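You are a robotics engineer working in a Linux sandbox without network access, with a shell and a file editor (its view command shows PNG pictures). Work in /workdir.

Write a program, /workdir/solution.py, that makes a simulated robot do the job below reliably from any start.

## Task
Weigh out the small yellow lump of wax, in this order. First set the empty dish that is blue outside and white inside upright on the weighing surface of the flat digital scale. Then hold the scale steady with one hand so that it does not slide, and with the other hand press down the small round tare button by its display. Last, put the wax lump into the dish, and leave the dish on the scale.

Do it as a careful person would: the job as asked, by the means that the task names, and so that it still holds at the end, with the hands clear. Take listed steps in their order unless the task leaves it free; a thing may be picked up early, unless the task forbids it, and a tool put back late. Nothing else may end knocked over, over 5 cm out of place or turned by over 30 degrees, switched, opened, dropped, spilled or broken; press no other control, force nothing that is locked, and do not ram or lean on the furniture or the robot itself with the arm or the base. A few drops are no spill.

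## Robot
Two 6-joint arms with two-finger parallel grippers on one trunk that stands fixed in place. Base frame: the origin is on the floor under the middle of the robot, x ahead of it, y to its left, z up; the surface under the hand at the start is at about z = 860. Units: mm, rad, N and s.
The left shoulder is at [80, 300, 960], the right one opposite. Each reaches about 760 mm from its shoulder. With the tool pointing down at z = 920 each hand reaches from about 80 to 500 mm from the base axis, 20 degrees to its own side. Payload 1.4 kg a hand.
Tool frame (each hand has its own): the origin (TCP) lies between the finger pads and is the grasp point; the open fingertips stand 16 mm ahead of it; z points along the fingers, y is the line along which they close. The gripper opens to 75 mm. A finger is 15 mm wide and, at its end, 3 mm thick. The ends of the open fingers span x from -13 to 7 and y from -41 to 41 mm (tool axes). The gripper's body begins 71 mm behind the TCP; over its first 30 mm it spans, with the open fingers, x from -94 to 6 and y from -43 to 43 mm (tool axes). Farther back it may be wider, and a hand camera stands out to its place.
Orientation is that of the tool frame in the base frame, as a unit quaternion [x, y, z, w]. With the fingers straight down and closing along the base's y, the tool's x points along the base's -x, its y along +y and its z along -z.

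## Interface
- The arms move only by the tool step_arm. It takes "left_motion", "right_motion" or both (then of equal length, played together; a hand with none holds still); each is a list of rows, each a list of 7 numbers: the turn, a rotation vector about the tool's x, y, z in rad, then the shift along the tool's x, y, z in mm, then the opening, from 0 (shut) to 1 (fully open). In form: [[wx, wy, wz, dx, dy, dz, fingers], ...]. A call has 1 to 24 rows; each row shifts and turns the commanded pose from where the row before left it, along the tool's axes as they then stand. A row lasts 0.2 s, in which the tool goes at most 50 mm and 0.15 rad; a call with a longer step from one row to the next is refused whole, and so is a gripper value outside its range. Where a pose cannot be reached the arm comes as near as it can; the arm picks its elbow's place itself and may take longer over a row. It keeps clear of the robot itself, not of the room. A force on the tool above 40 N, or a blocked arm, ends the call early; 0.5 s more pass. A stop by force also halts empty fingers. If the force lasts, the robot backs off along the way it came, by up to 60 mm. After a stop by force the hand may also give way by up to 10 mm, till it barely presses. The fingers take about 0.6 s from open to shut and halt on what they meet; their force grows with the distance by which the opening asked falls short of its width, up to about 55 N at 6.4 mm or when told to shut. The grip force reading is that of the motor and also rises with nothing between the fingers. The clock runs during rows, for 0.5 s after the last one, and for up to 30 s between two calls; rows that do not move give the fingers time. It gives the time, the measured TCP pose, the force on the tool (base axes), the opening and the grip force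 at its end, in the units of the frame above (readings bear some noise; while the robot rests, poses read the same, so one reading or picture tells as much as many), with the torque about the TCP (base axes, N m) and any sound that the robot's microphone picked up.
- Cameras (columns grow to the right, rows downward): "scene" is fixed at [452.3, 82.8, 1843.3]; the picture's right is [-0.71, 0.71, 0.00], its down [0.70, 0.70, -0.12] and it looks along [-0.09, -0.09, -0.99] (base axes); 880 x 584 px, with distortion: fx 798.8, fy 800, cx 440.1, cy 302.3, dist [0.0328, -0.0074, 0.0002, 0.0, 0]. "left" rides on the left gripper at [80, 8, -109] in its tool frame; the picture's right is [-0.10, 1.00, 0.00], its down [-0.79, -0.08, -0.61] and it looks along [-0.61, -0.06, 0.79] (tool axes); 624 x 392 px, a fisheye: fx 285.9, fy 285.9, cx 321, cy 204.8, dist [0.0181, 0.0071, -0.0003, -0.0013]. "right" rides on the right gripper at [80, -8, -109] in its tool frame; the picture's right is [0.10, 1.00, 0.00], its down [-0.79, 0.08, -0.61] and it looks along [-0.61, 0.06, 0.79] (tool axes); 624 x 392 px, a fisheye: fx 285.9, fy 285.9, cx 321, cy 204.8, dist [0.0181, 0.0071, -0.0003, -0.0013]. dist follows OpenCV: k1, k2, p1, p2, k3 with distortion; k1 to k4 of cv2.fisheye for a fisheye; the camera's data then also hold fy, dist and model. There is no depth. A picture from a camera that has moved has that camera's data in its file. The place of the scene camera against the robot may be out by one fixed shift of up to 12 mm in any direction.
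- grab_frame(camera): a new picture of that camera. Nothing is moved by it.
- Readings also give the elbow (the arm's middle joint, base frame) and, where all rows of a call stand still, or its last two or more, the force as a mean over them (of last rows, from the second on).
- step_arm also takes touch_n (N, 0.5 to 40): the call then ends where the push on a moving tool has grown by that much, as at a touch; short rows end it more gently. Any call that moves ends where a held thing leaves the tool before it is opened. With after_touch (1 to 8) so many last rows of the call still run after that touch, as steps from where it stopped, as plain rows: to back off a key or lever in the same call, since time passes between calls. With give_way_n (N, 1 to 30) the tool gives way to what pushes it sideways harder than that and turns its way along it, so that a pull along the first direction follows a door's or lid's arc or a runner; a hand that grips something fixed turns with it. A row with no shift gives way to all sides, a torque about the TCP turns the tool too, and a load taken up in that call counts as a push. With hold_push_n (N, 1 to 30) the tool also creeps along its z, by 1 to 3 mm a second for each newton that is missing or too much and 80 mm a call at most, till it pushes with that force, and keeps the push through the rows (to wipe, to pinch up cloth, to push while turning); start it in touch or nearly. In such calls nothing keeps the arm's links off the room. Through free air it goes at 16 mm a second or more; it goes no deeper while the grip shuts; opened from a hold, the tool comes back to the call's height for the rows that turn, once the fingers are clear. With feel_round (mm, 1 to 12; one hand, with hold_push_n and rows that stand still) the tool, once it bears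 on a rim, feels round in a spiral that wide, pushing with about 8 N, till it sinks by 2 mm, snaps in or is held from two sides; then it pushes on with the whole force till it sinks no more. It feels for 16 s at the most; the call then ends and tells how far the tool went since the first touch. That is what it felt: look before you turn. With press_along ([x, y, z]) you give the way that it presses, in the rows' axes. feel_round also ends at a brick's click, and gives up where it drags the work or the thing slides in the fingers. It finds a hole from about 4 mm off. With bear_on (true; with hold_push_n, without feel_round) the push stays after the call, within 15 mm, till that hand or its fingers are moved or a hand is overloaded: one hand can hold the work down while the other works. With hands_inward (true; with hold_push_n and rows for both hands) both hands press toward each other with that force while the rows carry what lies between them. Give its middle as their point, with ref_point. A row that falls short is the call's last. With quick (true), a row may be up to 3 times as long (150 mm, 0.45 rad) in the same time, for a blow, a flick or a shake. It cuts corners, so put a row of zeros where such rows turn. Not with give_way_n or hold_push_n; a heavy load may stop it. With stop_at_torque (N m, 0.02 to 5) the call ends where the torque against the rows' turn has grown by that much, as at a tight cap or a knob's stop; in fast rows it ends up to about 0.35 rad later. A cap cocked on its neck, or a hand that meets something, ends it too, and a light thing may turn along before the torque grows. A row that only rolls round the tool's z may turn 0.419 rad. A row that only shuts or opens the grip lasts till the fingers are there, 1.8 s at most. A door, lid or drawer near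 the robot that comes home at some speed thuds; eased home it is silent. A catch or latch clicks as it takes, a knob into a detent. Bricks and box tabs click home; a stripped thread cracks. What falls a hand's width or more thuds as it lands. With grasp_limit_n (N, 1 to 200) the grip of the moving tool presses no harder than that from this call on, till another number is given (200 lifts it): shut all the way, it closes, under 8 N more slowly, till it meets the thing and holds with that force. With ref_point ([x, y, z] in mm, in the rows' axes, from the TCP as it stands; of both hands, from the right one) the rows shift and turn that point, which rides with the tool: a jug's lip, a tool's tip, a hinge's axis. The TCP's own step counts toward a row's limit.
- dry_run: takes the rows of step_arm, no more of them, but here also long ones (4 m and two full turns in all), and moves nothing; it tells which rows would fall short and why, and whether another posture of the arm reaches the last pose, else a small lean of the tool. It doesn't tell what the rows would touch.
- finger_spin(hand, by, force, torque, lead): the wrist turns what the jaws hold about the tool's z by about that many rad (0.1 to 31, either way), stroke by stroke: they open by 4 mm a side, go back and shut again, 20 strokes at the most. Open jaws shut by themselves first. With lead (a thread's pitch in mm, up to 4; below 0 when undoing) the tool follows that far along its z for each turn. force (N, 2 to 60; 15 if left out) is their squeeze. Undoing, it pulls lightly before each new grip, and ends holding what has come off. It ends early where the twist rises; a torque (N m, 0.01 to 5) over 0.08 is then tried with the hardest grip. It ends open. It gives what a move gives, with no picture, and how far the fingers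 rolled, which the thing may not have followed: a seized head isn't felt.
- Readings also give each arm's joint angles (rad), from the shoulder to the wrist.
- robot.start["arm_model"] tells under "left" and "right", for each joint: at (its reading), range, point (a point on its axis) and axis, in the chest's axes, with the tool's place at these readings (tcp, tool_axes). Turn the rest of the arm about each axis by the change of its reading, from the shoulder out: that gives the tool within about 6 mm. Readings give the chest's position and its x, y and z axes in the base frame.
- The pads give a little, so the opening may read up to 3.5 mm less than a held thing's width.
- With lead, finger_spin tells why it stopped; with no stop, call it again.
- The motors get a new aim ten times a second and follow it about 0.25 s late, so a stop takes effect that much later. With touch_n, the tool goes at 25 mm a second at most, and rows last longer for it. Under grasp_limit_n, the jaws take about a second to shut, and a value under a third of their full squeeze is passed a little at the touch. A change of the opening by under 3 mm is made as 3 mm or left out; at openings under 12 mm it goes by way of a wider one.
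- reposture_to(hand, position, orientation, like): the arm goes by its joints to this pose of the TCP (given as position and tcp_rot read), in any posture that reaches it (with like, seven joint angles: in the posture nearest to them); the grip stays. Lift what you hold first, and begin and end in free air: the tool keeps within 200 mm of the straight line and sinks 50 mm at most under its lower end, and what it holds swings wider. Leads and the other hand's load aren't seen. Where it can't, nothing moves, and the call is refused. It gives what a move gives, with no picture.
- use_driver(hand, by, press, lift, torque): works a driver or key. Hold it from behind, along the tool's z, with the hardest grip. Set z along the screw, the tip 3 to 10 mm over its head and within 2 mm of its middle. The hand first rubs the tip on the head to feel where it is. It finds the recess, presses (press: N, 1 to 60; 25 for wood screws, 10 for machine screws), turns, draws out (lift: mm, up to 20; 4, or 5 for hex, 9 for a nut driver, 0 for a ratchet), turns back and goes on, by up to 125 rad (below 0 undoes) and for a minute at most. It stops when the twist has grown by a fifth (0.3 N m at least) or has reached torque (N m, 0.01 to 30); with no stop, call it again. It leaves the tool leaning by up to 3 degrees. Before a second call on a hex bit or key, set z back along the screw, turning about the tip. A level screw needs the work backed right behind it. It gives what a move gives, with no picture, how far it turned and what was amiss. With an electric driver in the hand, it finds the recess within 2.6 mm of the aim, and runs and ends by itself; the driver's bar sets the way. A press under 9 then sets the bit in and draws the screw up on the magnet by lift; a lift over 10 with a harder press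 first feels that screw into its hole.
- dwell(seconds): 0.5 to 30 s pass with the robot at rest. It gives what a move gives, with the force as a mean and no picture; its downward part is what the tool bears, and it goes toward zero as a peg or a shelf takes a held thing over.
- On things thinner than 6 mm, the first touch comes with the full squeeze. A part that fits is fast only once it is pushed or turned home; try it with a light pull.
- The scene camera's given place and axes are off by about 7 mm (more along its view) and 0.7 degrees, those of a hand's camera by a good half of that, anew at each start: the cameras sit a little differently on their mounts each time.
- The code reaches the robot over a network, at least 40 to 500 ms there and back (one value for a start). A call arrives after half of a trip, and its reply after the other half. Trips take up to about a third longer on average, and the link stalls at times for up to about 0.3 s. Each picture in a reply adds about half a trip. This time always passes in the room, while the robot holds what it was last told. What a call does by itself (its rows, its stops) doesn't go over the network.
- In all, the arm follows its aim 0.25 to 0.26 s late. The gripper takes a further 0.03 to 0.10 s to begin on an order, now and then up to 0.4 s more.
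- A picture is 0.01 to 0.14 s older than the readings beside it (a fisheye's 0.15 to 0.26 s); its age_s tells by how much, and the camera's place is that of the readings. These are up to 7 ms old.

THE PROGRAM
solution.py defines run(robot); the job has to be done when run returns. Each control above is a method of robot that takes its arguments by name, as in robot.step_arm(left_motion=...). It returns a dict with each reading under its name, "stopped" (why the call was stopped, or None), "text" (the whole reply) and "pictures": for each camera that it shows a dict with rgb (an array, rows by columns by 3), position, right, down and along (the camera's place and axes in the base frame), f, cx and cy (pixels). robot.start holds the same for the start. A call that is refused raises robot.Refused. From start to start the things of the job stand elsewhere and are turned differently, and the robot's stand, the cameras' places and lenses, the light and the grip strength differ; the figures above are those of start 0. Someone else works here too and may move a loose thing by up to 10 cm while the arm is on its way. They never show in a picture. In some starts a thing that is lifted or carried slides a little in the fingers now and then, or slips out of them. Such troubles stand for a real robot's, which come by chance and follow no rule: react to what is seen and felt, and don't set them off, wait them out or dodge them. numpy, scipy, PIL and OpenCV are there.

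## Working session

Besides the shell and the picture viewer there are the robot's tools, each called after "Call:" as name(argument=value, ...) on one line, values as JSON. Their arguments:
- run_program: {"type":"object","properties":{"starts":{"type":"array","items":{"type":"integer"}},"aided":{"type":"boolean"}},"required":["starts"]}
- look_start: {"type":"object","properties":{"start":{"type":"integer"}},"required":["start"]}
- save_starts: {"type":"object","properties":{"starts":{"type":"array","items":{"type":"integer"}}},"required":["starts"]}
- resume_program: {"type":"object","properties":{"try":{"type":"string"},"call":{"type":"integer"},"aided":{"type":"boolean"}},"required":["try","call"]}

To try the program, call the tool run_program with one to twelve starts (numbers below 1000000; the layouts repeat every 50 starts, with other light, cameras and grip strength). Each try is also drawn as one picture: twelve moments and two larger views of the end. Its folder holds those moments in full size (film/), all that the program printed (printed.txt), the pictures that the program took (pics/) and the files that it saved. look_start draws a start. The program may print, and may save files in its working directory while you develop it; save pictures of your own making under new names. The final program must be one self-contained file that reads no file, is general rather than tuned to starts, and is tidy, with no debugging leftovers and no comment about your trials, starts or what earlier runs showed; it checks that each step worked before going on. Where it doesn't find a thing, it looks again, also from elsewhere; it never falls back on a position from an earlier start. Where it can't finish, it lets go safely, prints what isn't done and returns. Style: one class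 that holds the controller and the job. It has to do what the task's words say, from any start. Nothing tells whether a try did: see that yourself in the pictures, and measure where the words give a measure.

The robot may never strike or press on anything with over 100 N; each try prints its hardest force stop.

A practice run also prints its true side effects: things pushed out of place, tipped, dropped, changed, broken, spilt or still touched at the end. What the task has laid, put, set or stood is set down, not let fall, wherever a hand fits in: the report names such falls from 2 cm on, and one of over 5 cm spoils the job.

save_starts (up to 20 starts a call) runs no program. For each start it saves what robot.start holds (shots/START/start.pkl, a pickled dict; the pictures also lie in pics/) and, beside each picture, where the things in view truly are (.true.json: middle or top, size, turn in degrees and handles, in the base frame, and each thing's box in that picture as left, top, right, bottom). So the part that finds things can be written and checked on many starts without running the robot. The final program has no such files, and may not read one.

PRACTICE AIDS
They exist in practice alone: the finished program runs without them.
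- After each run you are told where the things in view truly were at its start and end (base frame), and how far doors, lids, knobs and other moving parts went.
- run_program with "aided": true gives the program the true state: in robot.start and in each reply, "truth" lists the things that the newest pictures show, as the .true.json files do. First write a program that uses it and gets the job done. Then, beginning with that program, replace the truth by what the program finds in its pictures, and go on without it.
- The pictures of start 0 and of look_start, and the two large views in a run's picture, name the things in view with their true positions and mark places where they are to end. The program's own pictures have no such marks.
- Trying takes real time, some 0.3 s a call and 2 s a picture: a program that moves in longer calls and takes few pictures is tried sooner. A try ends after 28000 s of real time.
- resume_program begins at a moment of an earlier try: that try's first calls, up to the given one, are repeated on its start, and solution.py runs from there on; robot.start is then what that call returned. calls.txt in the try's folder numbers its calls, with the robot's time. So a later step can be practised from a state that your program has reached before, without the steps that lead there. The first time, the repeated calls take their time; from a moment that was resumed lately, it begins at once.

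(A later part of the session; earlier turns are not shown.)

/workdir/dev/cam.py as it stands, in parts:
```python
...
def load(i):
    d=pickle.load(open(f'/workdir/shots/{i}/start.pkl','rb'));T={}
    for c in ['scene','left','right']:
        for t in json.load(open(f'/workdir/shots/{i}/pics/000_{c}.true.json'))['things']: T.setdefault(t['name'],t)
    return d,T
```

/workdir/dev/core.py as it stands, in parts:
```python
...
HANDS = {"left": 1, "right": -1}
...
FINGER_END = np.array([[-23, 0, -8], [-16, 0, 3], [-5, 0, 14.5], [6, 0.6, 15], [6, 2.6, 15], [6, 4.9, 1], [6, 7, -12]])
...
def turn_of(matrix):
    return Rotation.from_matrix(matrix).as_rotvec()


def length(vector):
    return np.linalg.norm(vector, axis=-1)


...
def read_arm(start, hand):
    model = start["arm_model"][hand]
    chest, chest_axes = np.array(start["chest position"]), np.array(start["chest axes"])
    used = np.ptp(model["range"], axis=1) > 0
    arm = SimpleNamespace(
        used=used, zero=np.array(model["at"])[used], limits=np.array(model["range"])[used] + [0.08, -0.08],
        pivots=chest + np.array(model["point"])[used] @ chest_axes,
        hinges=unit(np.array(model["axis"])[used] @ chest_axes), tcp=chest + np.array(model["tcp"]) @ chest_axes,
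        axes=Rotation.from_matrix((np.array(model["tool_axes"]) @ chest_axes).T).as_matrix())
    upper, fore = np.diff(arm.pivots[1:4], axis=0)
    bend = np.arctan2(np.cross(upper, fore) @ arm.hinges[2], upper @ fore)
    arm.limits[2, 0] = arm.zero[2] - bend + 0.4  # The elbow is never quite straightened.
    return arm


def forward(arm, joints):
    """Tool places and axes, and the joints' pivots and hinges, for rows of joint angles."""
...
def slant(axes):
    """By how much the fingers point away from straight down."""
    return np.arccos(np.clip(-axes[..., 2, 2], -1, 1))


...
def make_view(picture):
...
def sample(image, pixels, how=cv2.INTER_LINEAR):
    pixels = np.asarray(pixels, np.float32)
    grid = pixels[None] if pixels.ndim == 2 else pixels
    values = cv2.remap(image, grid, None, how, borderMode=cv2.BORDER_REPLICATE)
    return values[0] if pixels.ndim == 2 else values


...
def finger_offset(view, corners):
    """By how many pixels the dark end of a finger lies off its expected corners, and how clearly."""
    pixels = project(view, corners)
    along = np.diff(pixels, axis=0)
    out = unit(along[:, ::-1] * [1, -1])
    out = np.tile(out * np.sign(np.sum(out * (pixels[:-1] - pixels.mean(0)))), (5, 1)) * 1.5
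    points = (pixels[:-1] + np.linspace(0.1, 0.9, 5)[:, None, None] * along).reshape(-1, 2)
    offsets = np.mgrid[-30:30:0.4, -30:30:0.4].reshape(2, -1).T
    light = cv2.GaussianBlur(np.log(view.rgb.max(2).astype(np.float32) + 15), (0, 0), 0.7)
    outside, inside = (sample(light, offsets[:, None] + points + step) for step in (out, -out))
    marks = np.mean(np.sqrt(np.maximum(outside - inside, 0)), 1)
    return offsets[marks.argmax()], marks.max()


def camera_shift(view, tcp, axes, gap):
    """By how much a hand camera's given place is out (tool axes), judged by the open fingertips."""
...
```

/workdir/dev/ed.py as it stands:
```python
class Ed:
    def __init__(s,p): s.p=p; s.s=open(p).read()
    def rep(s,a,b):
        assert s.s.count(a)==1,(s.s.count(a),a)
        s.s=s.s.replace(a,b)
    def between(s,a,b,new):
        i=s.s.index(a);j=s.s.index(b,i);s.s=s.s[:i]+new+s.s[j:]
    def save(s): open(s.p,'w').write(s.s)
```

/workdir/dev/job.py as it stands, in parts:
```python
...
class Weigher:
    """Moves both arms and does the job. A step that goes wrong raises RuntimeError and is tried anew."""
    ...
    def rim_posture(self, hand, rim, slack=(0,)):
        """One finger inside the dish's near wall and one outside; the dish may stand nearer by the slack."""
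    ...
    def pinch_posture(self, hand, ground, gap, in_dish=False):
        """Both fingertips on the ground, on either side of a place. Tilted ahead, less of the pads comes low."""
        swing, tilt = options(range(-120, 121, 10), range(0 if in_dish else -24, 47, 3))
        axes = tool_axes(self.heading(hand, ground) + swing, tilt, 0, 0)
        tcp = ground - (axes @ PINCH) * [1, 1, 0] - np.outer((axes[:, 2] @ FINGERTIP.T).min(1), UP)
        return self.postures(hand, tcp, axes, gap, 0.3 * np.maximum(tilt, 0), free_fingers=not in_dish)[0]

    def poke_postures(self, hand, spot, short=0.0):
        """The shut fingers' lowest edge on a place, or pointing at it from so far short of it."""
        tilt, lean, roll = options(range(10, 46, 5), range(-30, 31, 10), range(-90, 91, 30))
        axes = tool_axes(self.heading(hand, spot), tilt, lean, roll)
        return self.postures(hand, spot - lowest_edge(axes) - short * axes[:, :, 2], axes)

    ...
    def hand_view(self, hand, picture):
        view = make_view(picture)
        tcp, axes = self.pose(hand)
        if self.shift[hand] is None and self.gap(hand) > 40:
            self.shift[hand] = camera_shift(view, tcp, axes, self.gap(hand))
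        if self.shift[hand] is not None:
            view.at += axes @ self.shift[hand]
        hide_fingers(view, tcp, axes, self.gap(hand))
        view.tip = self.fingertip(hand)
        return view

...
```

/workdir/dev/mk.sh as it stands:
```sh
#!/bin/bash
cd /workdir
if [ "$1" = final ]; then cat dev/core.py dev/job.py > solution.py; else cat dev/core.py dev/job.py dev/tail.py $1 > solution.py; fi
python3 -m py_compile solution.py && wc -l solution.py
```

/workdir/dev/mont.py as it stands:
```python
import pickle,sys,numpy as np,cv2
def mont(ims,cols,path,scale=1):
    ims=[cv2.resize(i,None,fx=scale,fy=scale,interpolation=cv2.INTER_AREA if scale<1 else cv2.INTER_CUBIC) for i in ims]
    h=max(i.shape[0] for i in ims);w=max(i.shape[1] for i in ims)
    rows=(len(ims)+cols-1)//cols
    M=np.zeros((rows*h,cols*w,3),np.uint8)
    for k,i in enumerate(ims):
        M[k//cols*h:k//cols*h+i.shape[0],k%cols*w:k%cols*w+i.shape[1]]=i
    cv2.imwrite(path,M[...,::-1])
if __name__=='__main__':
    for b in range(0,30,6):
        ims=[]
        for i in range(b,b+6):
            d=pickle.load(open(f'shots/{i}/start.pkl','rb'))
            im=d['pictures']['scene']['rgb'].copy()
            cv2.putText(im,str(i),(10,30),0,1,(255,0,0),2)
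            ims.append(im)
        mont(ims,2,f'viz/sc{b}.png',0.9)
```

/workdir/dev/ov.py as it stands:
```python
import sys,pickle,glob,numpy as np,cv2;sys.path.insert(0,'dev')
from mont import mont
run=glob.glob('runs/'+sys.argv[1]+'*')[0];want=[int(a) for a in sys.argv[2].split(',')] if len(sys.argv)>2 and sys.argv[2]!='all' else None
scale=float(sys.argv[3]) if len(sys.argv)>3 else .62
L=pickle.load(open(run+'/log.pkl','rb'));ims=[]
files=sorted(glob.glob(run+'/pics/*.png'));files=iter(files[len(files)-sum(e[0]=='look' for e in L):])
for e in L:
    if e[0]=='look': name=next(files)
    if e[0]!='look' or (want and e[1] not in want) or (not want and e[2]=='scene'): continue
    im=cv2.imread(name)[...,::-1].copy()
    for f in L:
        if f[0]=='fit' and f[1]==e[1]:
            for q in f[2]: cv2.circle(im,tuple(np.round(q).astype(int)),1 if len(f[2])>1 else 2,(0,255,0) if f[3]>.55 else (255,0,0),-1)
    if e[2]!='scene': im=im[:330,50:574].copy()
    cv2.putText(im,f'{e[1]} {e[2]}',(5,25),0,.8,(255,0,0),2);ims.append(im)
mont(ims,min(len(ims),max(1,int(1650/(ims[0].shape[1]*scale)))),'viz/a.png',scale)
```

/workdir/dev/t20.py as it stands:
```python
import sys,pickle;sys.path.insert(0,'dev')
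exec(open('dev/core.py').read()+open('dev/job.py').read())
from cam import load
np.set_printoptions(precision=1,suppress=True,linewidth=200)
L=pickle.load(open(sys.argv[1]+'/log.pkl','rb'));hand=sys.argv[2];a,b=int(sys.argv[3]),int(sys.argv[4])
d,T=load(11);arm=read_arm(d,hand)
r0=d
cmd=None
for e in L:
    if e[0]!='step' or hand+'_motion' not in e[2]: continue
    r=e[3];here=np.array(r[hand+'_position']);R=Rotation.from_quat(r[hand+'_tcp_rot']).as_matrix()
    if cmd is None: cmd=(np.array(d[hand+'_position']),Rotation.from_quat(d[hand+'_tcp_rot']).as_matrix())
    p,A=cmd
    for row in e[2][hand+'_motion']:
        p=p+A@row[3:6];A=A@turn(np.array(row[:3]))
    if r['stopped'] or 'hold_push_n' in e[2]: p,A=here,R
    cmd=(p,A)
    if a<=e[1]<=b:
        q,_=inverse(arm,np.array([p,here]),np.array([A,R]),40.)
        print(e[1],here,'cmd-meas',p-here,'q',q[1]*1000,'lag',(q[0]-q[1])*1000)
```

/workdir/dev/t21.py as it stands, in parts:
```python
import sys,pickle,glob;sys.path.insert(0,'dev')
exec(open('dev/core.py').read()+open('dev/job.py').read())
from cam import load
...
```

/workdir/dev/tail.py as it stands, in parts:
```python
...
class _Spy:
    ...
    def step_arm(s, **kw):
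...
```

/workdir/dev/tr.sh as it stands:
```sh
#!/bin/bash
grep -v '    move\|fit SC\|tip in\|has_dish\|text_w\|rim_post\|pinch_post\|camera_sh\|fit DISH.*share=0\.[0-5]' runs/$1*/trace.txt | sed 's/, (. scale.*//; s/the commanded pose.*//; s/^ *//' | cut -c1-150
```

```bash
cd /workdir; grep -v '    move\|tip in\|^      #[0-9]* t\|rim_post\|pinch_post\|fit .*share=0\.[0-4]' runs/021_start52/trace.txt | sed 's/ \[(.g dish.*//; s/^ *//; s/yaw=0.00//' | cut -c1-100 | head -50; echo; dev/tr.sh 021_start63 | sed "s/\[('g dish[^)]*),//" | sed -n '/place_wax/,/#101/p'
```

```text
camera_shift  -> None
camera_shift  -> None
withdraw 
#8 look left
camera_shift  -> [ 5.4 -0.5  6.5]
#14 look right
camera_shift  -> None
survey scale dish 
#17 look scene
fit SCALE -> <at=[594.5 -42.2 882.7] yaw=-0.95 mark=0.86 share=0.98>
text_width  -> 28.50
fit DISH -> <at=[684.1 194.9 887.2]  mark=0.91 share=1.00>
fit DISH -> <at=[905.4 -96.  879.2]  mark=0.57 share=0.70>
has_dish_colours  -> True
has_dish_colours  -> False
find_wax  -> <at=[ 506.6 -238.1  880. ] >
place_dish 
#21 look left
fit DISH -> <at=[686.4 190.1 884.5]  mark=0.87 share=1.00>
has_dish_colours  -> True
#23 look left
fit DISH -> <at=[686.9 190.9 885.9]  mark=0.85 share=1.00>
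has_dish_colours  -> True
bear_down left 1 26 {'way': array([ 0.4, -0.1, -0.9])}
#26 look left
fit DISH -> <at=[687.7 195.2 886.2]  mark=0.81 share=1.00>
has_dish_colours  -> True
#34 look left
fit SCALE -> <at=[599.8 -44.2 874.9] yaw=-0.99 mark=0.43 share=0.69>
fit SCALE -> <at=[599.9 -44.1 874.9] yaw=-0.99 mark=0.44 share=0.68>
set_down left 20.00 
bear_down left 1 20.00 
withdraw 
#44 look right
camera_shift  -> None
survey scale dish 
#47 look scene
fit SCALE -> <at=[594.5 -42.3 882.4] yaw=-0.95 mark=0.86 share=0.99>
text_width  -> 40.50
fit DISH -> <at=[609.3 -35.4 911.1]  mark=0.91 share=1.00>
fit DISH -> <at=[905.7 -95.7 879.5]  mark=0.56 share=0.70>
has_dish_colours  -> True
has_dish_colours  -> False
find_wax  -> <at=[ 506.7 -238.2  880. ] >
tare 
two_hand_postures  -> (<tcp=[491.1 -40.3 892.9] axes=R(slant 28 hd -85 x[-0.7 -0.7  0.3]) cost=20.21
#51 look left
fit SCALE -> <at=[596.7 -49.6 883.7] yaw=-0.98 mark=0.49 share=0.68>
fit SCALE -> <at=[596.7 -49.4 883.3] yaw=-0.98 mark=0.49 share=0.66>
fit DISH -> <at=[610.6 -42.2 908.7]  mark=0.84 share=0.98>

place_wax 
#81 t202.3 r 4  [ 301.4 -519.9  967.6] F [-1.6  1.7 -0.4] g 39.8 0.1  
#82 t207.9 r 24  [ 458.3 -327.2  955.6] F [-8.9 -0.9 -2.6] g 39.8 0.1  
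#83 t212.4 r 20  [ 589.3 -185.8  953. ] F [-5.1 -2.1 -3.5] g 39.8 0.1  
#84 t213.8 r 4  [ 572.3 -187.8  944. ] F [ 7.8  1.3 -0.9] g 39.8 0.1  
#85 look right  ('x lump', [584.0, -190.0, 865.0], 0)
find_wax  -> <at=[ 589.5 -175.   865. ] yaw=0.00>
#86 t215.7 r 5  [ 544.9 -178.1  900.1] F [1.9 0.6 2.4] g 39.8 0.0  
#87 t217.1 r 4  [ 584.1 -166.1  908. ] F [-7.2 -2.9 -2.6] g 39.8 0.1  
#88 look right  ('x lump', [584.0, -190.0, 865.0], 0)
find_wax  -> <at=[ 587.8 -178.3  865. ] yaw=0.00>
#89 t219.0 r 5  [ 582.  -176.3  888.8] F [-8.2 -2.6 -2.6] g 39.8 0.1  
#90 t220.2 r 3  [ 587.9 -175.1  896.3] F [-2.5 -1.9 -0.3] g 39.8 0.1  
bear_down right 1 16 
#91 t223.7 r 15 {'hold_push_n': 1} [ 588.7 -175.   887.6] F [-1.7 -0.1  2.9] g 39.6 0.0  
#92 t225.5 r 4  [ 589.7 -175.5  887. ] F [-6.6 -3.8  0.3] g 26.9 0.0  
#93 look right  ('x lump', [588.0, -184.0, 865.0], 0)
find_wax  -> <at=[ 590.  -175.4  871.2] yaw=0.00>
#94 t227.2 r 4  [ 588.  -176.5  887.3] F [-5.5 -2.1  1.9] g 39.8 0.0  
#95 t228.6 r 4  [ 589.3 -176.2  900.4] F [-6.9 -3.6 -0.9] g 39.8 0.0  
#96 t229.8 r 3  [ 586.  -173.5  899.8] F [-7.1 -4.1 -1.9] g 39.8 0.1  
bear_down right 1 16 
#97 t233.3 r 15 {'hold_push_n': 1} [ 586.4 -173.4  887.4] F [4.5 2.5 3.9] g 39.6 0.0  
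#98 t235.1 r 4  [ 588.7 -172.3  887.1] F [3.1 2.  3.1] g 26.9 0.1  
#99 look right  ('x lump', [588.0, -184.0, 865.0], 0)
find_wax  -> <at=[ 590.6 -174.2  871.3] yaw=0.00>
#100 t237.2 r 4 {'grasp_limit_n': 8} [ 588.7 -170.9  886.7] F [-7.  -2.3  1.2] g 17.0 11.3  
#101 t238.6 r 4  [ 587.2 -174.5  899.1] F [-4.  -1.5  0.2] g 17.0 11.0  
```

```bash
cd /workdir; sed -n '/^place_wax/,/#90 /p' runs/021_start63/trace.txt | grep 'move\|pinch' | cut -c1-150; python3 - <<'E'
import pickle,numpy as np
np.set_printoptions(precision=2,suppress=True,linewidth=200)
L=pickle.load(open('runs/021_start63/log.pkl','rb'))
for e in L:
    if e[0]=='step' and (82<=e[1]<=90): print(e[1],np.array(e[3]['right_joint angles']),np.round(np.sum(np.array(e[2]['right_motion'])[:,:6],0),2))
E
python3 dev/ov.py 021_start52 8,14,44 1.0; python3 - <<'E'
import cv2,numpy as np
a=cv2.imread('/workdir/viz/a.png');b=np.hstack([cv2.imread(f'/workdir/runs/021_start52/pics/000_{h}.png')[:330,50:574] for h in('left','right')]);b=np.pad(b,((0,0),(0,a.shape[1]-b.shape[1]),(0,0)));cv2.imwrite('/workdir/viz/a.png',np.vstack([a,b]))
E
```

```text
  pinch_posture  -> <tcp=[ 568.2 -195.   879.8] axes=R(slant 45 hd -44 x[-0.5  0.5 -0.7]) cost=800.02>
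  pinch_posture  -> <tcp=[565.9   3.6 901.2] axes=R(slant 36 hd -30 x[-0.7  0.4 -0.6]) cost=54.43>
  pinch_posture  -> <tcp=[ 572.8 -199.4  880.6] axes=R(slant 9 hd -49 x[ 0.6 -0.7  0.2]) cost=8.30>
  pinch_posture  -> <tcp=[565.9  -2.8 901.2] axes=R(slant 36 hd 30 x[-0.7 -0.4 -0.6]) cost=54.31>
  pinch_posture  -> <tcp=[ 572.8 -199.4  875.6] axes=R(slant 9 hd -49 x[ 0.6 -0.7  0.2]) cost=8.34>
    move right [ 565.5 -191.1  945.6] R(slant 9 hd -49 x[ 0.6 -0.7  0.2]) {'within': 8.0}
  pinch_posture  -> <tcp=[ 587.7 -173.1  875.8] axes=R(slant 18 hd -47 x[ 0.7 -0.7  0.3]) cost=3.64>
    move right [ 581.  -166.   905.8] R(slant 18 hd -47 x[ 0.7 -0.7  0.3]) {'within': 8.0}
    move right [ 586.  -176.4  891.8] R(slant 18 hd -47 x[ 0.7 -0.7  0.3]) {'within': 2.5, 'pace': 10.0}
82 [ 0.07  0.46  0.    1.37  1.19  1.69 -1.  ] [  -0.03    0.03   -1.78 -160.88  150.15   11.44]
83 [ 0.33  0.92  0.    0.66  1.37  1.72 -1.97] [  -0.      0.01   -1.23 -119.49 -109.35    9.06]
84 [ 0.34  0.9   0.    0.72  1.39  1.72 -1.96] [ -0.08  -0.05  -0.   -13.2   23.17  -4.22]
86 [ 0.42  0.94  0.    0.85  1.39  1.85 -1.93] [ -0.07   0.13  -0.05 -19.67 -19.71  46.15]
87 [ 0.41  0.99  0.    0.74  1.29  1.87 -1.93] [  0.13   0.06   0.04  22.   -35.09  -7.01]
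89 [ 0.4   0.97  0.    0.84  1.23  1.86 -1.95] [ 0.   -0.01 -0.    4.11  6.67 10.56]
90 [ 0.39  0.97  0.    0.81  1.22  1.86 -1.95] [-0.   -0.    0.01  1.05 -2.8   5.9 ]
```

View /workdir/viz/a.png

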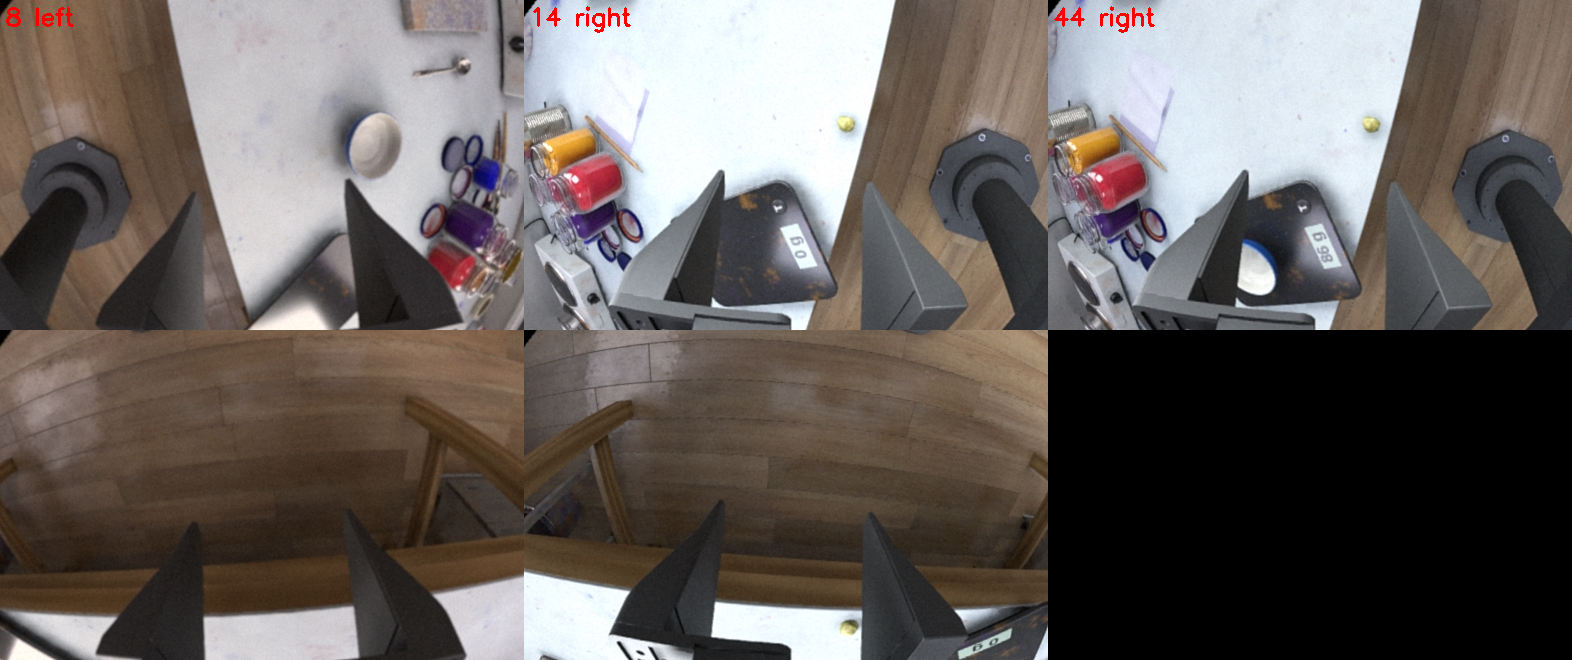

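```bash
cd /workdir; cat > dev/exp10.py <<'E'

def run(robot):
    L=_pickle.loads(bytes.fromhex(ROWS))
    print(robot.start['arm_model']['right']['range'])
    for rows in L:
        print(robot.dry_run(right_motion=rows)['text'][:500])
        r=robot.step_arm(right_motion=rows); print(r['right_position'],r['right_joint angles'],[l for l in r['text'].split('\n') if l.split(':')[0] not in r])
E
python3 - <<'E'
import pickle
L=pickle.load(open('/workdir/runs/021_start63/log.pkl','rb'))
R=[e[2]['right_motion'] for e in L if e[0]=='step' and e[1] in(83,84,86)]
open('/workdir/dev/exp10.py','a').write('ROWS=%r\n'%pickle.dumps(R).hex())
E
dev/mk.sh dev/exp10.py
```

```text
1069 solution.py
```

Call:
resume_program(try="021_start63", call=82, aided=true)

```text
start 63: the program ran to its end; ended at 216 s after 6 calls; force stops 0; side effects: none; picture: runs/022_start63/film.png
truly, at the start (base frame, mm): weighing dish middle [537.0, 252.0, 875.0], turned 177.0 degrees; pigment scale pan top [560.0, -10.0, 878.0], turned -56.0 degrees; pigment scale middle [545.0, -20.0, 869.0], turned -56.0 degrees; pigment scale tare button middle [504.0, -114.0, 879.0], slid to -0.0 (shut 0.0, open 2.0); wax lump middle [584.0, -190.0, 865.0], turned 49.0 degrees; recipe card middle [530.0, -680.0, 860.0], its own corners [[488.0, -619.0, 860.0], [497.0, -746.0, 860.0], [572.0, -741.0, 860.0], [563.0, -614.0, 860.0]], 100% lying open; white tissue middle [797.0, -174.0, 861.0], its own corners [[768.0, -100.0, 861.0], [727.0, -212.0, 860.0], [825.0, -248.0, 860.0], [866.0, -136.0, 862.0]], 100% lying open; batch stamp middle [680.0, -620.0, 899.0], turned -90.0 degrees; pigment spoon middle [800.0, 325.0, 867.0], turned 5.0 degrees; lilac tissue middle [799.0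, -153.0, 860.0], its own corners [[777.0, -76.0, 860.0], [726.0, -184.0, 860.0], [821.0, -229.0, 860.0], [872.0, -121.0, 860.0]], 100% lying open; birch painting panel middle [830.0, -420.0, 869.0], turned -94.0 degrees
truly, at the end (base frame, mm): weighing dish middle [568.0, -19.0, 893.0], turned 158.0 degrees; pigment scale pan top [560.0, -10.0, 878.0], turned -56.0 degrees; pigment scale middle [545.0, -20.0, 869.0], turned -56.0 degrees; pigment scale tare button middle [505.0, -114.0, 879.0], slid to -0.0 (shut 0.0, open 2.0); wax lump middle [584.0, -190.0, 865.0], turned 49.0 degrees; white tissue middle [797.0, -174.0, 861.0], its own corners [[768.0, -100.0, 861.0], [727.0, -212.0, 860.0], [825.0, -248.0, 860.0], [866.0, -136.0, 862.0]], 100% lying open; lilac tissue middle [799.0, -153.0, 860.0], its own corners [[777.0, -76.0, 860.0], [726.0, -184.0, 860.0], [821.0, -229.0, 860.0], [872.0, -121.0, 860.0]], 100% lying open; pencil middle [821.0, -92.0, 863.0], turned 157.0 degrees; red pigment jar middle [832.0, -33.0, 917.0], turned -90.0 degrees; red-stained jar lid middle [797.0, 63.0, 865.0], turned 90.0 degrees; ochre pigment jar middle [894.0, -78.0, 918.0], turned -90.0 degrees; birch painting panel middle [830.0, -420.0, 869.0], turned -94.0 degrees; dried dye root middle [912.0, -88.0, 952.0], turned -119.0 degrees; violet pigment jar middle [870.0, 42.0, 917.0], turned -90.0 degrees; mortar middle [586.0, 810.0, 905.0], turned -60.0 degrees; magenta pigment jar middle [935.0, -16.0, 917.0], turned -90.0 degrees
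truly, parts that move: pigment scale tare button slides from 0 (shut) to 2 (open) mm: -0 at the start, -0 to 2 on the way, -0 at the end
[[-2.58309, 3.01942], [-1.53589, 2.05949], [0.0, 0.0], [0.03491, 3.05433], [-1.53589, 1.53589], [0.03491, 3.10669], [-2.05949, 2.05949]]
every row is in reach
[588.8, -185.9, 947.3] [0.333, 0.934, 0.0, 0.656, 1.37, 1.723, -1.967] []
every row is in reach
[571.4, -187.8, 944.0] [0.339, 0.894, 0.0, 0.728, 1.393, 1.714, -1.962] []
every row is in reach
[546.3, -176.9, 903.3] [0.419, 0.935, 0.0, 0.838, 1.393, 1.852, -1.925] []
```

```bash
cd /workdir; sed -i 's/d,T=load(11)/d,T=load(int(sys.argv[1].split("start")[1])%50)/' dev/t20.py; python3 dev/t20.py runs/021_start63 right 70 90 | cut -c1-170
```

```text
75 [ 300.1 -519.1  963.1] cmd-meas [-12.7  -4.8  29.3] q [-737.   177.3 1683.2 1073.8 1563.9  -40.5] lag [ -16.1   14.8 -133.5  157.9   37.7  -15. ]
76 [ 419.6 -201.4 1003.8] cmd-meas [-8.5 -4.9 20.6] q [ 446.4  234.6 1511.9 1101.1 1805.7 -694.4] lag [  -7.2   28.2 -127.4  160.2  -12.7   -5.1]
77 [ 484.1  -33.9 1024.2] cmd-meas [-9.5 -2.8 13.5] q [  729.6   596.6   993.2  1150.2  1829.  -1369.8] lag [  -0.8   48.5 -162.   171.   -30.5    4.4]
79 [ 364.4 -352.1  985.4] cmd-meas [-12.   -5.1  27.3] q [ -48.2   50.7 1755.2 1073.9 1709.8 -328. ] lag [ -14.4    9.5 -120.2  160.5    7.6   -5.4]
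80 [ 300.7 -518.6  967.5] cmd-meas [-11.1  -7.1  31. ] q [-728.9  166.8 1678.5 1078.1 1575.8  -37.5] lag [ -18.3   28.6 -156.8  168.2   36.8  -14.1]
81 [ 301.4 -519.9  967.6] cmd-meas [-11.8  -5.8  30.9] q [-733.7  174.2 1669.2 1082.2 1569.9  -35.3] lag [ -13.5   21.2 -147.5  164.1   42.7  -16.3]
82 [ 458.3 -327.2  955.6] cmd-meas [-12.1  -4.7  19.2] q [   72.6   459.4  1370.6  1185.   1684.5 -1002. ] lag [ -6.   10.9 -89.7 140.6   7.6 -11.8]
83 [ 589.3 -185.8  953. ] cmd-meas [-35.5 -11.3   4. ] q [  334.4   921.4   658.1  1365.9  1724.2 -1966.4] lag [  0.5 -78.1 103.6  90.   -3.2 -13.1]
84 [ 572.3 -187.8  944. ] cmd-meas [-44.7 -14.3  16.7] q [  339.9   899.8   718.   1395.2  1718.2 -1957.6] lag [   0.4 -151.7  188.8   60.7   -5.1  -19.5]
86 [ 544.9 -178.1  900.1] cmd-meas [-16.9  -5.5   9.7] q [  420.3   937.5   848.   1390.   1855.1 -1923.9] lag [  0.6 -35.7  23.2  65.9 -10.5  -1.1]
87 [ 584.1 -166.1  908. ] cmd-meas [-15.9  -6.6   8.9] q [  413.6   991.7   734.5  1296.1  1865.7 -1929. ] lag [ -2.2 -16.1 -17.3  96.8 -10.   -0.7]
89 [ 582.  -176.3  888.8] cmd-meas [-14.2  -6.2  19.4] q [  396.6   977.    834.8  1229.3  1864.4 -1950.3] lag [ -5.5 -39.7 -14.3  93.8 -17.2  -0.4]
90 [ 587.9 -175.1  896.3] cmd-meas [-16.4  -7.6   6.4] q [  394.1   974.    815.3  1221.4  1863.3 -1950. ] lag [ -6.   -9.8 -23.2 104.8 -16.5   3.3]
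```

```bash
cd /workdir; python3 - <<'E'
import pickle,numpy as np,glob
np.set_printoptions(precision=3,suppress=True,linewidth=200)
Q=[];N=[]
for f in sorted(glob.glob('runs/*/log.pkl')):
    try:L=pickle.load(open(f,'rb'))
    except: continue
    for e in L:
        if isinstance(e,tuple) and e[0]=='step':
            for h,s in (('left',1),('right',-1)):
                if h+'_motion' in e[2]: Q.append(np.array(e[3][h+'_joint angles'])[[0,1,3,4,5,6]]);N.append((f[5:16],e[1],h[0]))
Q=np.array(Q);print(len(Q),Q.min(0),Q.max(0))
for i in np.argsort(-Q[:,3])[:26]: print(N[i],Q[i])
E
```

```text
2796 [-0.766 -0.246  0.529 -0.86   0.932 -1.984] [0.972 1.445 2.3   1.482 1.97  2.056]
('021_start52', 81, 'r') [ 0.183  0.855  0.73   1.482  1.58  -0.644]
('012_start24', 57, 'r') [-0.124  0.979  0.621  1.48   1.204  1.724]
('014_start20', 55, 'r') [-0.115  0.859  0.728  1.473  1.569 -0.974]
('010_start2/', 7, 'r') [0.11  0.859 0.71  1.473 1.571 0.005]
('009_start0/', 57, 'r') [-0.042  0.88   0.675  1.471  1.564  0.005]
('021_start63', 45, 'l') [0.548 0.899 0.613 1.471 1.372 0.88 ]
('017_start68', 76, 'r') [ 0.185  0.771  0.88   1.466  1.576 -1.984]
('014_start24', 68, 'r') [0.175 0.913 0.667 1.464 1.564 1.679]
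('012_start19', 77, 'r') [0.272 0.775 0.831 1.463 1.566 0.492]
('014_start24', 71, 'r') [0.326 0.794 0.867 1.463 1.569 1.827]
('012_start24', 102, 'r') [-0.119  0.969  0.634  1.463  1.213  1.733]
('012_start24', 117, 'r') [-0.119  0.958  0.648  1.461  1.211  1.724]
('014_start24', 67, 'r') [0.176 0.995 0.634 1.461 1.564 1.653]
('021_start60', 31, 'l') [0.429 0.88  0.653 1.461 1.374 0.869]
('021_start52', 102, 'r') [ 0.183  0.932  0.707  1.459  1.569 -0.637]
('014_start7/', 64, 'r') [0.131 0.771 0.881 1.459 1.564 0.002]
('021_start19', 74, 'r') [0.234 0.801 0.866 1.459 1.569 0.78 ]
('014_start7/', 81, 'r') [0.134 0.901 0.81  1.457 1.583 0.01 ]
('014_start20', 66, 'r') [-0.07   0.923  0.78   1.457  1.609 -0.946]
('021_start52', 99, 'r') [ 0.183  0.997  0.688  1.457  1.567 -0.637]
('021_start52', 100, 'r') [ 0.183  0.997  0.688  1.457  1.569 -0.637]
('021_start60', 55, 'r') [0.175 0.84  0.792 1.456 1.506 1.812]
('008_start0/', 61, 'r') [-0.049  0.874  0.684  1.456  1.574  0.002]
('012_start19', 73, 'r') [0.258 0.826 0.831 1.456 1.566 0.478]
('021_start19', 76, 'r') [0.255 0.782 0.897 1.454 1.569 0.799]
('017_start68', 77, 'r') [ 0.182  0.773  0.916  1.454  1.581 -1.981]
```

```bash
cd /workdir; cat > dev/exp10.py <<'E'

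def run(robot):
    np.set_printoptions(precision=2)
    r=robot.start; arm=read_arm(r,'right'); q=np.array(r['right_joint angles'])[arm.used]
    for goal in [(1.45,1.72,-1.0),(1.45,1.72,-1.5),(1.45,1.72,-1.75),(1.45,1.72,-1.96),(1.45,1.57,-1.96),(1.45,1.9,-1.96),(1.45,1.9,-1.5),(1.45,1.9,0),(1.45,1.9,1.5),(1.45,1.9,1.96),(1.45,1.25,1.96),(1.45,1.25,1.5)]:
        g=np.r_[.33,.75,.75,goal]; n=int(np.abs(g-q).max()/.1)+4
        P,A=forward(arm,q+np.linspace(0,1,n+1)[:,None]*(g-q))[:2]; B=A[:-1].transpose(0,2,1)
        rows=np.c_[turn_of(B@A[1:]),(B@np.diff(P,axis=0)[...,None])[...,0],np.full(n,.5)].tolist()
        r=robot.step_arm(right_motion=rows); q=g
        print(goal,np.array(r['right_joint angles'])[arm.used]-g,np.array(r['right_ft_torque']),r['stopped'] or '')
E
dev/mk.sh dev/exp10.py
```

```text
1071 solution.py
```

Call:
resume_program(try="021_start63", call=82, aided=true)

```text
start 63: the program ran to its end; ended at 239 s after 12 calls; force stops 0; side effects: none; picture: runs/023_start63/film.png
truly, at the start (base frame, mm): weighing dish middle [537.0, 252.0, 875.0], turned 177.0 degrees; pigment scale pan top [560.0, -10.0, 878.0], turned -56.0 degrees; pigment scale middle [545.0, -20.0, 869.0], turned -56.0 degrees; pigment scale tare button middle [504.0, -114.0, 879.0], slid to -0.0 (shut 0.0, open 2.0); wax lump middle [584.0, -190.0, 865.0], turned 49.0 degrees; recipe card middle [530.0, -680.0, 860.0], its own corners [[488.0, -619.0, 860.0], [497.0, -746.0, 860.0], [572.0, -741.0, 860.0], [563.0, -614.0, 860.0]], 100% lying open; white tissue middle [797.0, -174.0, 861.0], its own corners [[768.0, -100.0, 861.0], [727.0, -212.0, 860.0], [825.0, -248.0, 860.0], [866.0, -136.0, 862.0]], 100% lying open; batch stamp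 middle [680.0, -620.0, 899.0], turned -90.0 degrees; pigment spoon middle [800.0, 325.0, 867.0], turned 5.0 degrees; lilac tissue middle [799.0, -153.0, 860.0], its own corners [[777.0, -76.0, 860.0], [726.0, -184.0, 860.0], [821.0, -229.0, 860.0], [872.0, -121.0, 860.0]], 100% lying open; birch painting panel middle [830.0, -420.0, 869.0], turned -94.0 degrees
truly, at the end (base frame, mm): weighing dish middle [568.0, -19.0, 893.0], turned 158.0 degrees; pigment scale pan top [560.0, -10.0, 878.0], turned -56.0 degrees; pigment scale middle [545.0, -20.0, 869.0], turned -56.0 degrees; pigment scale tare button middle [505.0, -114.0, 879.0], slid to -0.0 (shut 0.0, open 2.0); wax lump middle [584.0, -190.0, 865.0], turned 49.0 degrees; lilac tissue middle [799.0, -153.0, 860.0], its own corners [[777.0, -76.0, 860.0], [726.0, -184.0, 860.0], [821.0, -229.0, 860.0], [872.0, -121.0, 860.0]], 100% lying open; white tissue middle [797.0, -174.0, 861.0], its own corners [[768.0, -100.0, 861.0], [727.0, -212.0, 860.0], [825.0, -248.0, 860.0], [866.0, -136.0, 862.0]], 100% lying open; red pigment jar middle [832.0, -33.0, 917.0], turned -90.0 degrees; red-stained jar lid middle [797.0, 63.0, 865.0], turned 90.0 degrees; pencil middle [821.0, -92.0, 863.0], turned 157.0 degrees; violet pigment jar middle [870.0, 42.0, 917.0], turned -90.0 degrees; mortar middle [586.0, 810.0, 905.0], turned -60.0 degrees; ochre pigment jar middle [894.0, -78.0, 918.0], turned -90.0 degrees; dried dye root middle [912.0, -88.0, 952.0], turned -119.0 degrees; navy jar lid middle [834.0, 181.0, 865.0], turned -90.0 degrees; violet-stained jar lid middle [871.0, 118.0, 865.0], turned 90.0 degrees
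truly, parts that move: pigment scale tare button slides from 0 (shut) to 2 (open) mm: -0 at the start, -0 to -0 on the way, -0 at the end
(1.45, 1.72, -1.0) [-0.    0.   -0.01 -0.04 -0.   -0.  ] [ 0.22 -0.43 -0.04] 
(1.45, 1.72, -1.5) [ 0.    0.01  0.   -0.04  0.    0.  ] [ 0.15 -0.14 -0.05] 
(1.45, 1.72, -1.75) [ 0.    0.01 -0.01 -0.04  0.    0.  ] [ 0.16 -0.31 -0.02] 
(1.45, 1.72, -1.96) [ 0.    0.    0.   -0.04 -0.   -0.  ] [ 0.18 -0.28  0.04] 
(1.45, 1.57, -1.96) [ 0.    0.    0.02 -0.05  0.   -0.01] [ 0.04 -0.36 -0.1 ] 
(1.45, 1.9, -1.96) [ 0.    0.    0.03 -0.04 -0.01 -0.01] [ 0.19 -0.24 -0.03] 
(1.45, 1.9, -1.5) [ 0.    0.    0.   -0.04 -0.   -0.01] [ 0.04 -0.29 -0.01] 
(1.45, 1.9, 0) [ 0.   -0.    0.03 -0.04 -0.   -0.02] [ 0.08 -0.2   0.01] 
(1.45, 1.9, 1.5) [ 0.01 -0.01  0.01 -0.04 -0.   -0.01] [ 0.1  -0.28  0.05] 
(1.45, 1.9, 1.96) [ 0.01 -0.01  0.04 -0.03 -0.   -0.01] [ 0.07 -0.01  0.02] 
(1.45, 1.25, 1.96) [ 0.   -0.01  0.04 -0.05  0.01 -0.01] [ 0.08 -0.37 -0.04] 
(1.45, 1.25, 1.5) [ 0.   -0.01  0.02 -0.05  0.   -0.  ] [ 0.06 -0.25 -0.07]
```

```bash
cd /workdir; python3 - <<'E'
s=open('dev/exp10.py').read()
i=s.index('[(1.45');j=s.index(':\n',i)
s=s[:i]+'[(.75,.75,a,1.72,-1.) for a in (1.2,1.3,1.4,1.45,1.5,1.4,1.3)]+[(.84,.76,a,1.72,-1.96) for a in (1.3,1.4,1.45,1.5,1.3)]'+s[j:]
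s=s.replace('np.r_[.33,.75,.75,goal]','np.r_[.33,goal]').replace("np.array(r['right_ft_torque']),","")
open('dev/exp10.py','w').write(s)
E
dev/mk.sh dev/exp10.py
```

```text
1071 solution.py
```

Call:
resume_program(try="021_start63", call=82, aided=true)

```text
start 63: the program ran to its end; ended at 228 s after 12 calls; force stops 0; side effects: none; picture: runs/024_start63/film.png
truly, at the start (base frame, mm): weighing dish middle [537.0, 252.0, 875.0], turned 177.0 degrees; pigment scale pan top [560.0, -10.0, 878.0], turned -56.0 degrees; pigment scale middle [545.0, -20.0, 869.0], turned -56.0 degrees; pigment scale tare button middle [504.0, -114.0, 879.0], slid to -0.0 (shut 0.0, open 2.0); wax lump middle [584.0, -190.0, 865.0], turned 49.0 degrees; recipe card middle [530.0, -680.0, 860.0], its own corners [[488.0, -619.0, 860.0], [497.0, -746.0, 860.0], [572.0, -741.0, 860.0], [563.0, -614.0, 860.0]], 100% lying open; white tissue middle [797.0, -174.0, 861.0], its own corners [[768.0, -100.0, 861.0], [727.0, -212.0, 860.0], [825.0, -248.0, 860.0], [866.0, -136.0, 862.0]], 100% lying open; batch stamp middle [680.0, -620.0, 899.0], turned -90.0 degrees; pigment spoon middle [800.0, 325.0, 867.0], turned 5.0 degrees; lilac tissue middle [799.0, -153.0, 860.0], its own corners [[777.0, -76.0, 860.0], [726.0, -184.0, 860.0], [821.0, -229.0, 860.0], [872.0, -121.0, 860.0]], 100% lying open; birch painting panel middle [830.0, -420.0, 869.0], turned -94.0 degrees
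truly, at the end (base frame, mm): weighing dish middle [568.0, -19.0, 893.0], turned 158.0 degrees; pigment scale pan top [560.0, -10.0, 878.0], turned -56.0 degrees; pigment scale middle [545.0, -20.0, 869.0], turned -56.0 degrees; pigment scale tare button middle [505.0, -114.0, 879.0], slid to -0.0 (shut 0.0, open 2.0); wax lump middle [584.0, -190.0, 865.0], turned 49.0 degrees; white tissue middle [797.0, -174.0, 861.0], its own corners [[768.0, -100.0, 861.0], [727.0, -212.0, 860.0], [825.0, -248.0, 860.0], [866.0, -136.0, 862.0]], 100% lying open; lilac tissue middle [799.0, -153.0, 860.0], its own corners [[777.0, -76.0, 860.0], [726.0, -184.0, 860.0], [821.0, -229.0, 860.0], [872.0, -121.0, 860.0]], 100% lying open; pencil middle [821.0, -92.0, 863.0], turned 157.0 degrees; red pigment jar middle [832.0, -33.0, 917.0], turned -90.0 degrees; ochre pigment jar middle [894.0, -78.0, 918.0], turned -90.0 degrees; birch painting panel middle [830.0, -420.0, 869.0], turned -94.0 degrees; dried dye root middle [912.0, -88.0, 952.0], turned -119.0 degrees; red-stained jar lid middle [797.0, 63.0, 865.0], turned 90.0 degrees; violet pigment jar middle [870.0, 42.0, 917.0], turned -90.0 degrees; magenta pigment jar middle [935.0, -16.0, 917.0], turned -90.0 degrees; pestle middle [557.0, 829.0, 954.0], turned -34.0 degrees
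truly, parts that move: pigment scale tare button slides from 0 (shut) to 2 (open) mm: -0 at the start, -0 to -0 on the way, -0 at the end
(0.75, 0.75, 1.2, 1.72, -1.0) [ 0.  0. -0. -0. -0. -0.] 
(0.75, 0.75, 1.3, 1.72, -1.0) [ 0.  0. -0.  0. -0. -0.] 
(0.75, 0.75, 1.4, 1.72, -1.0) [ 0.  0.  0. -0. -0. -0.] 
(0.75, 0.75, 1.45, 1.72, -1.0) [ 0.    0.01 -0.01 -0.04 -0.   -0.  ] 
(0.75, 0.75, 1.5, 1.72, -1.0) [ 0.    0.01  0.01 -0.09  0.   -0.  ] 
(0.75, 0.75, 1.4, 1.72, -1.0) [ 0.    0.01  0.   -0.    0.   -0.  ] 
(0.75, 0.75, 1.3, 1.72, -1.0) [ 0.    0.01 -0.    0.    0.   -0.01] 
(0.84, 0.76, 1.3, 1.72, -1.96) [ 0.    0.01 -0.01  0.01 -0.    0.  ] 
(0.84, 0.76, 1.4, 1.72, -1.96) [ 0.01  0.01  0.01 -0.01 -0.   -0.01] 
(0.84, 0.76, 1.45, 1.72, -1.96) [ 0.    0.01 -0.01 -0.05  0.   -0.01] 
(0.84, 0.76, 1.5, 1.72, -1.96) [ 0.    0.01  0.   -0.1  -0.   -0.01] 
(0.84, 0.76, 1.3, 1.72, -1.96) [ 0.    0.01 -0.01  0.01  0.   -0.01]
```

```bash
cd /workdir; cp dev/core.py dev/core_b2.py; python3 - <<'E'
import sys;sys.path.insert(0,'dev')
from ed import Ed
c=Ed('dev/core.py')
c.rep('''    used = np.ptp(model["range"], axis=1) > 0
    arm = SimpleNamespace(
        used=used, zero=np.array(model["at"])[used], limits=np.array(model["range"])[used] + [0.08, -0.08],
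''','''    used = np.ptp(model["range"], axis=1) > 0
    limits = np.array(model["range"])[used] + [0.16, -0.16]  # The end stops may come sooner than the readings say.
    arm = SimpleNamespace(
        used=used, zero=np.array(model["at"])[used], limits=limits,
''')
c.rep('''    """By how many pixels the dark end of a finger lies off its expected corners, and how clearly."""''','''    """By how many pixels the dark, grey end of a finger lies off its expected corners, and how clearly."""''')
c.rep('''    light = cv2.GaussianBlur(np.log(view.rgb.max(2).astype(np.float32) + 15), (0, 0), 0.7)
    outside, inside = (sample(light, offsets[:, None] + points + step) for step in (out, -out))
    marks = np.mean(np.sqrt(np.maximum(outside - inside, 0)), 1)
''','''    log = cv2.GaussianBlur(np.log(view.rgb.astype(np.float32) + 15), (0, 0), 0.7)
    light_and_warmth = cv2.merge([log.max(2), log[..., 0] - log[..., 2]])
    outside, inside = (sample(light_and_warmth, offsets[:, None] + points + step) for step in (out, -out))
    marks = np.mean(np.sqrt(np.maximum(outside - inside, 0).sum(-1)), 1)
''')
c.save()
E
cat > dev/t22.py <<'E'
import sys,glob,pickle,json;sys.path.insert(0,'dev')
import core as N,core_b2 as O
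from core import *
from cam import load
np.set_printoptions(precision=1,suppress=True,linewidth=200)
def marks(M,v,tcp,axes,gap): return min(M.finger_offset(v, tcp + ((FINGER_END + [0, gap / 2, 0]) * [1, s, 1]) @ axes.T)[1] for s in (-1,1))
D=[]
def one(name,p,tcp,axes,gap):
    v=make_view(p);a,b=(M.camera_shift(v,tcp,axes,gap) for M in (O,N))
    if a is None or b is None or length(a-b)>1: print(name,a,b,'%.2f %.2f'%(marks(O,v,tcp,axes,gap),marks(N,v,tcp,axes,gap)))
    else: D.append(b-a)
for i in range(30):
    d,T=load(i)
    for h in HANDS: one((i,h),d['pictures'][h],np.array(d[h+'_position']),Rotation.from_quat(d[h+'_tcp_rot']).as_matrix(),d[h+'_finger_gap'])
print(len(D),np.mean(D,0),np.std(D,0))
for run in ['runs/021_start52']:
  L=pickle.load(open(run+'/log.pkl','rb'));files=sorted(glob.glob(run+'/pics/*.png'))[3:]
  for e,f in zip([e for e in L if e[0]=='look'],files):
    h=e[2]
    if h=='scene' or e[3][h+'_finger_gap']<39: continue
    p=json.load(open(f[:-4]+'.json'));p['rgb']=cv2.imread(f)[...,::-1];v=make_view(p);a=(np.array(e[3][h+'_position']),Rotation.from_quat(e[3][h+'_tcp_rot']).as_matrix(),e[3][h+'_finger_gap'])
    print(e[1],h,a[2],O.camera_shift(v,*a),N.camera_shift(v,*a),'%.2f'%marks(N,v,*a))
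E
python3 dev/t22.py
```

```text
60 [-0.  0.  0.] [0.1 0.  0.2]
8 left 75.1 [ 5.4 -0.5  6.5] [ 5.4 -0.5  6.5] 0.62
14 right 75.1 None [ 3.2 -1.7 -1.3] 0.53
21 left 42.1 [ 4.7 -0.3  7.4] [ 4.7 -0.3  7.4] 0.83
23 left 42.1 [ 4.8 -0.4  7.3] [ 4.8 -0.4  7.3] 0.77
26 left 42.1 [ 5.  -0.3  6.6] [ 5.  -0.3  6.6] 0.66
44 right 75.1 None [ 3.1 -1.  -1. ] 0.53
76 right 74.5 None [ 2.6 -1.7 -0.8] 0.52
82 right 39.7 [ 2.1 -1.2 -0.4] [ 2.4 -1.4 -1. ] 0.73
84 right 39.7 [ 2.1 -1.2 -0.4] [ 2.1 -1.2 -0.4] 0.86
122 right 75.1 None [ 2.7 -1.6 -1.1] 0.52
```

```bash
cd /workdir; sed -i 's/self.shift\[hand\] is None and self.gap(hand) > 40/self.shift[hand] is None and self.gap(hand) > 35/' dev/job.py; cat > dev/t23.py <<'E'
import sys,time;sys.path.insert(0,'dev')
exec(open('dev/core.py').read()+open('dev/job.py').read())
from cam import load
d,T=load(8);w=Weigher(SimpleNamespace(start=d))
for r in range(560,740,20):
    p=w.pinch_posture('right',np.array([80+r,-300,860.]),40);q=w.rim_posture('right',np.array([80+r,-300,890.]));u=w.pinch_posture('right',np.array([80+r,-300,885.]),20,True);k=w.poke_postures('right',np.array([80+r,-300,880.]))[0]
    print(r,*['%s %.0f cost %.0f |'%(n,np.degrees(slant(x.axes)),x.cost) for n,x in (('wax',p),('rim',q),('in',u),('poke',k))])
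f=lambda k,g=lambda t:t['centre']:sorted(int(min(np.hypot(*(np.array(g(load(i)[1][k])[:2])-[80,s])) for s in (300,-300))) for i in range(30))
print(f('wax lump'));print(f('pigment scale'))
E
python3 dev/t23.py; for r in runs/0[01][0-9]_* runs/02[01]*; do [ -f $r/trace.txt ] && grep -q "moved as the hand" $r/printed.txt && echo -n "$r "; done
```

```text
560 wax 30 cost 44 | rim 26 cost 23 | in 33 cost 48 | poke 27 cost 20 |
580 wax 36 cost 54 | rim 26 cost 23 | in 36 cost 57 | poke 31 cost 27 |
600 wax 39 cost 60 | rim 26 cost 23 | in 42 cost 66 | poke 30 cost 30 |
620 wax 42 cost 82 | rim 26 cost 25 | in 45 cost 72 | poke 35 cost 35 |
640 wax 45 cost 135 | rim 32 cost 31 | in 45 cost 163 | poke 40 cost 43 |
660 wax 45 cost 361 | rim 36 cost 39 | in 45 cost 354 | poke 45 cost 50 |
680 wax 45 cost 597 | rim 42 cost 46 | in 45 cost 586 | poke 46 cost 80 |
700 wax 45 cost 846 | rim 46 cost 54 | in 45 cost 830 | poke 46 cost 293 |
720 wax 45 cost 1111 | rim 52 cost 63 | in 45 cost 1090 | poke 46 cost 524 |
[344, 362, 366, 378, 381, 385, 399, 404, 424, 428, 431, 432, 433, 433, 444, 459, 465, 475, 488, 497, 514, 515, 515, 522, 524, 529, 532, 534, 562, 600]
[385, 415, 416, 442, 462, 466, 474, 477, 487, 488, 494, 497, 504, 505, 507, 517, 523, 527, 533, 539, 542, 543, 546, 547, 552, 555, 560, 576, 594, 605]
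runs/012_start8 runs/014_start5 runs/014_start7 runs/017_start61 runs/020_start61 runs/021_start29 
```

```bash
cd /workdir; cat > dev/exp11.py <<'E'

_look = Weigher.look
def _blind(self, camera):
    view = _look(self, camera)
    if camera == 'scene':
        view.rgb = np.full_like(view.rgb, 128); view.tones[:] = 0
    return view
Weigher.look = _blind
E
dev/mk.sh dev/exp11.py
```

```text
1071 solution.py
```

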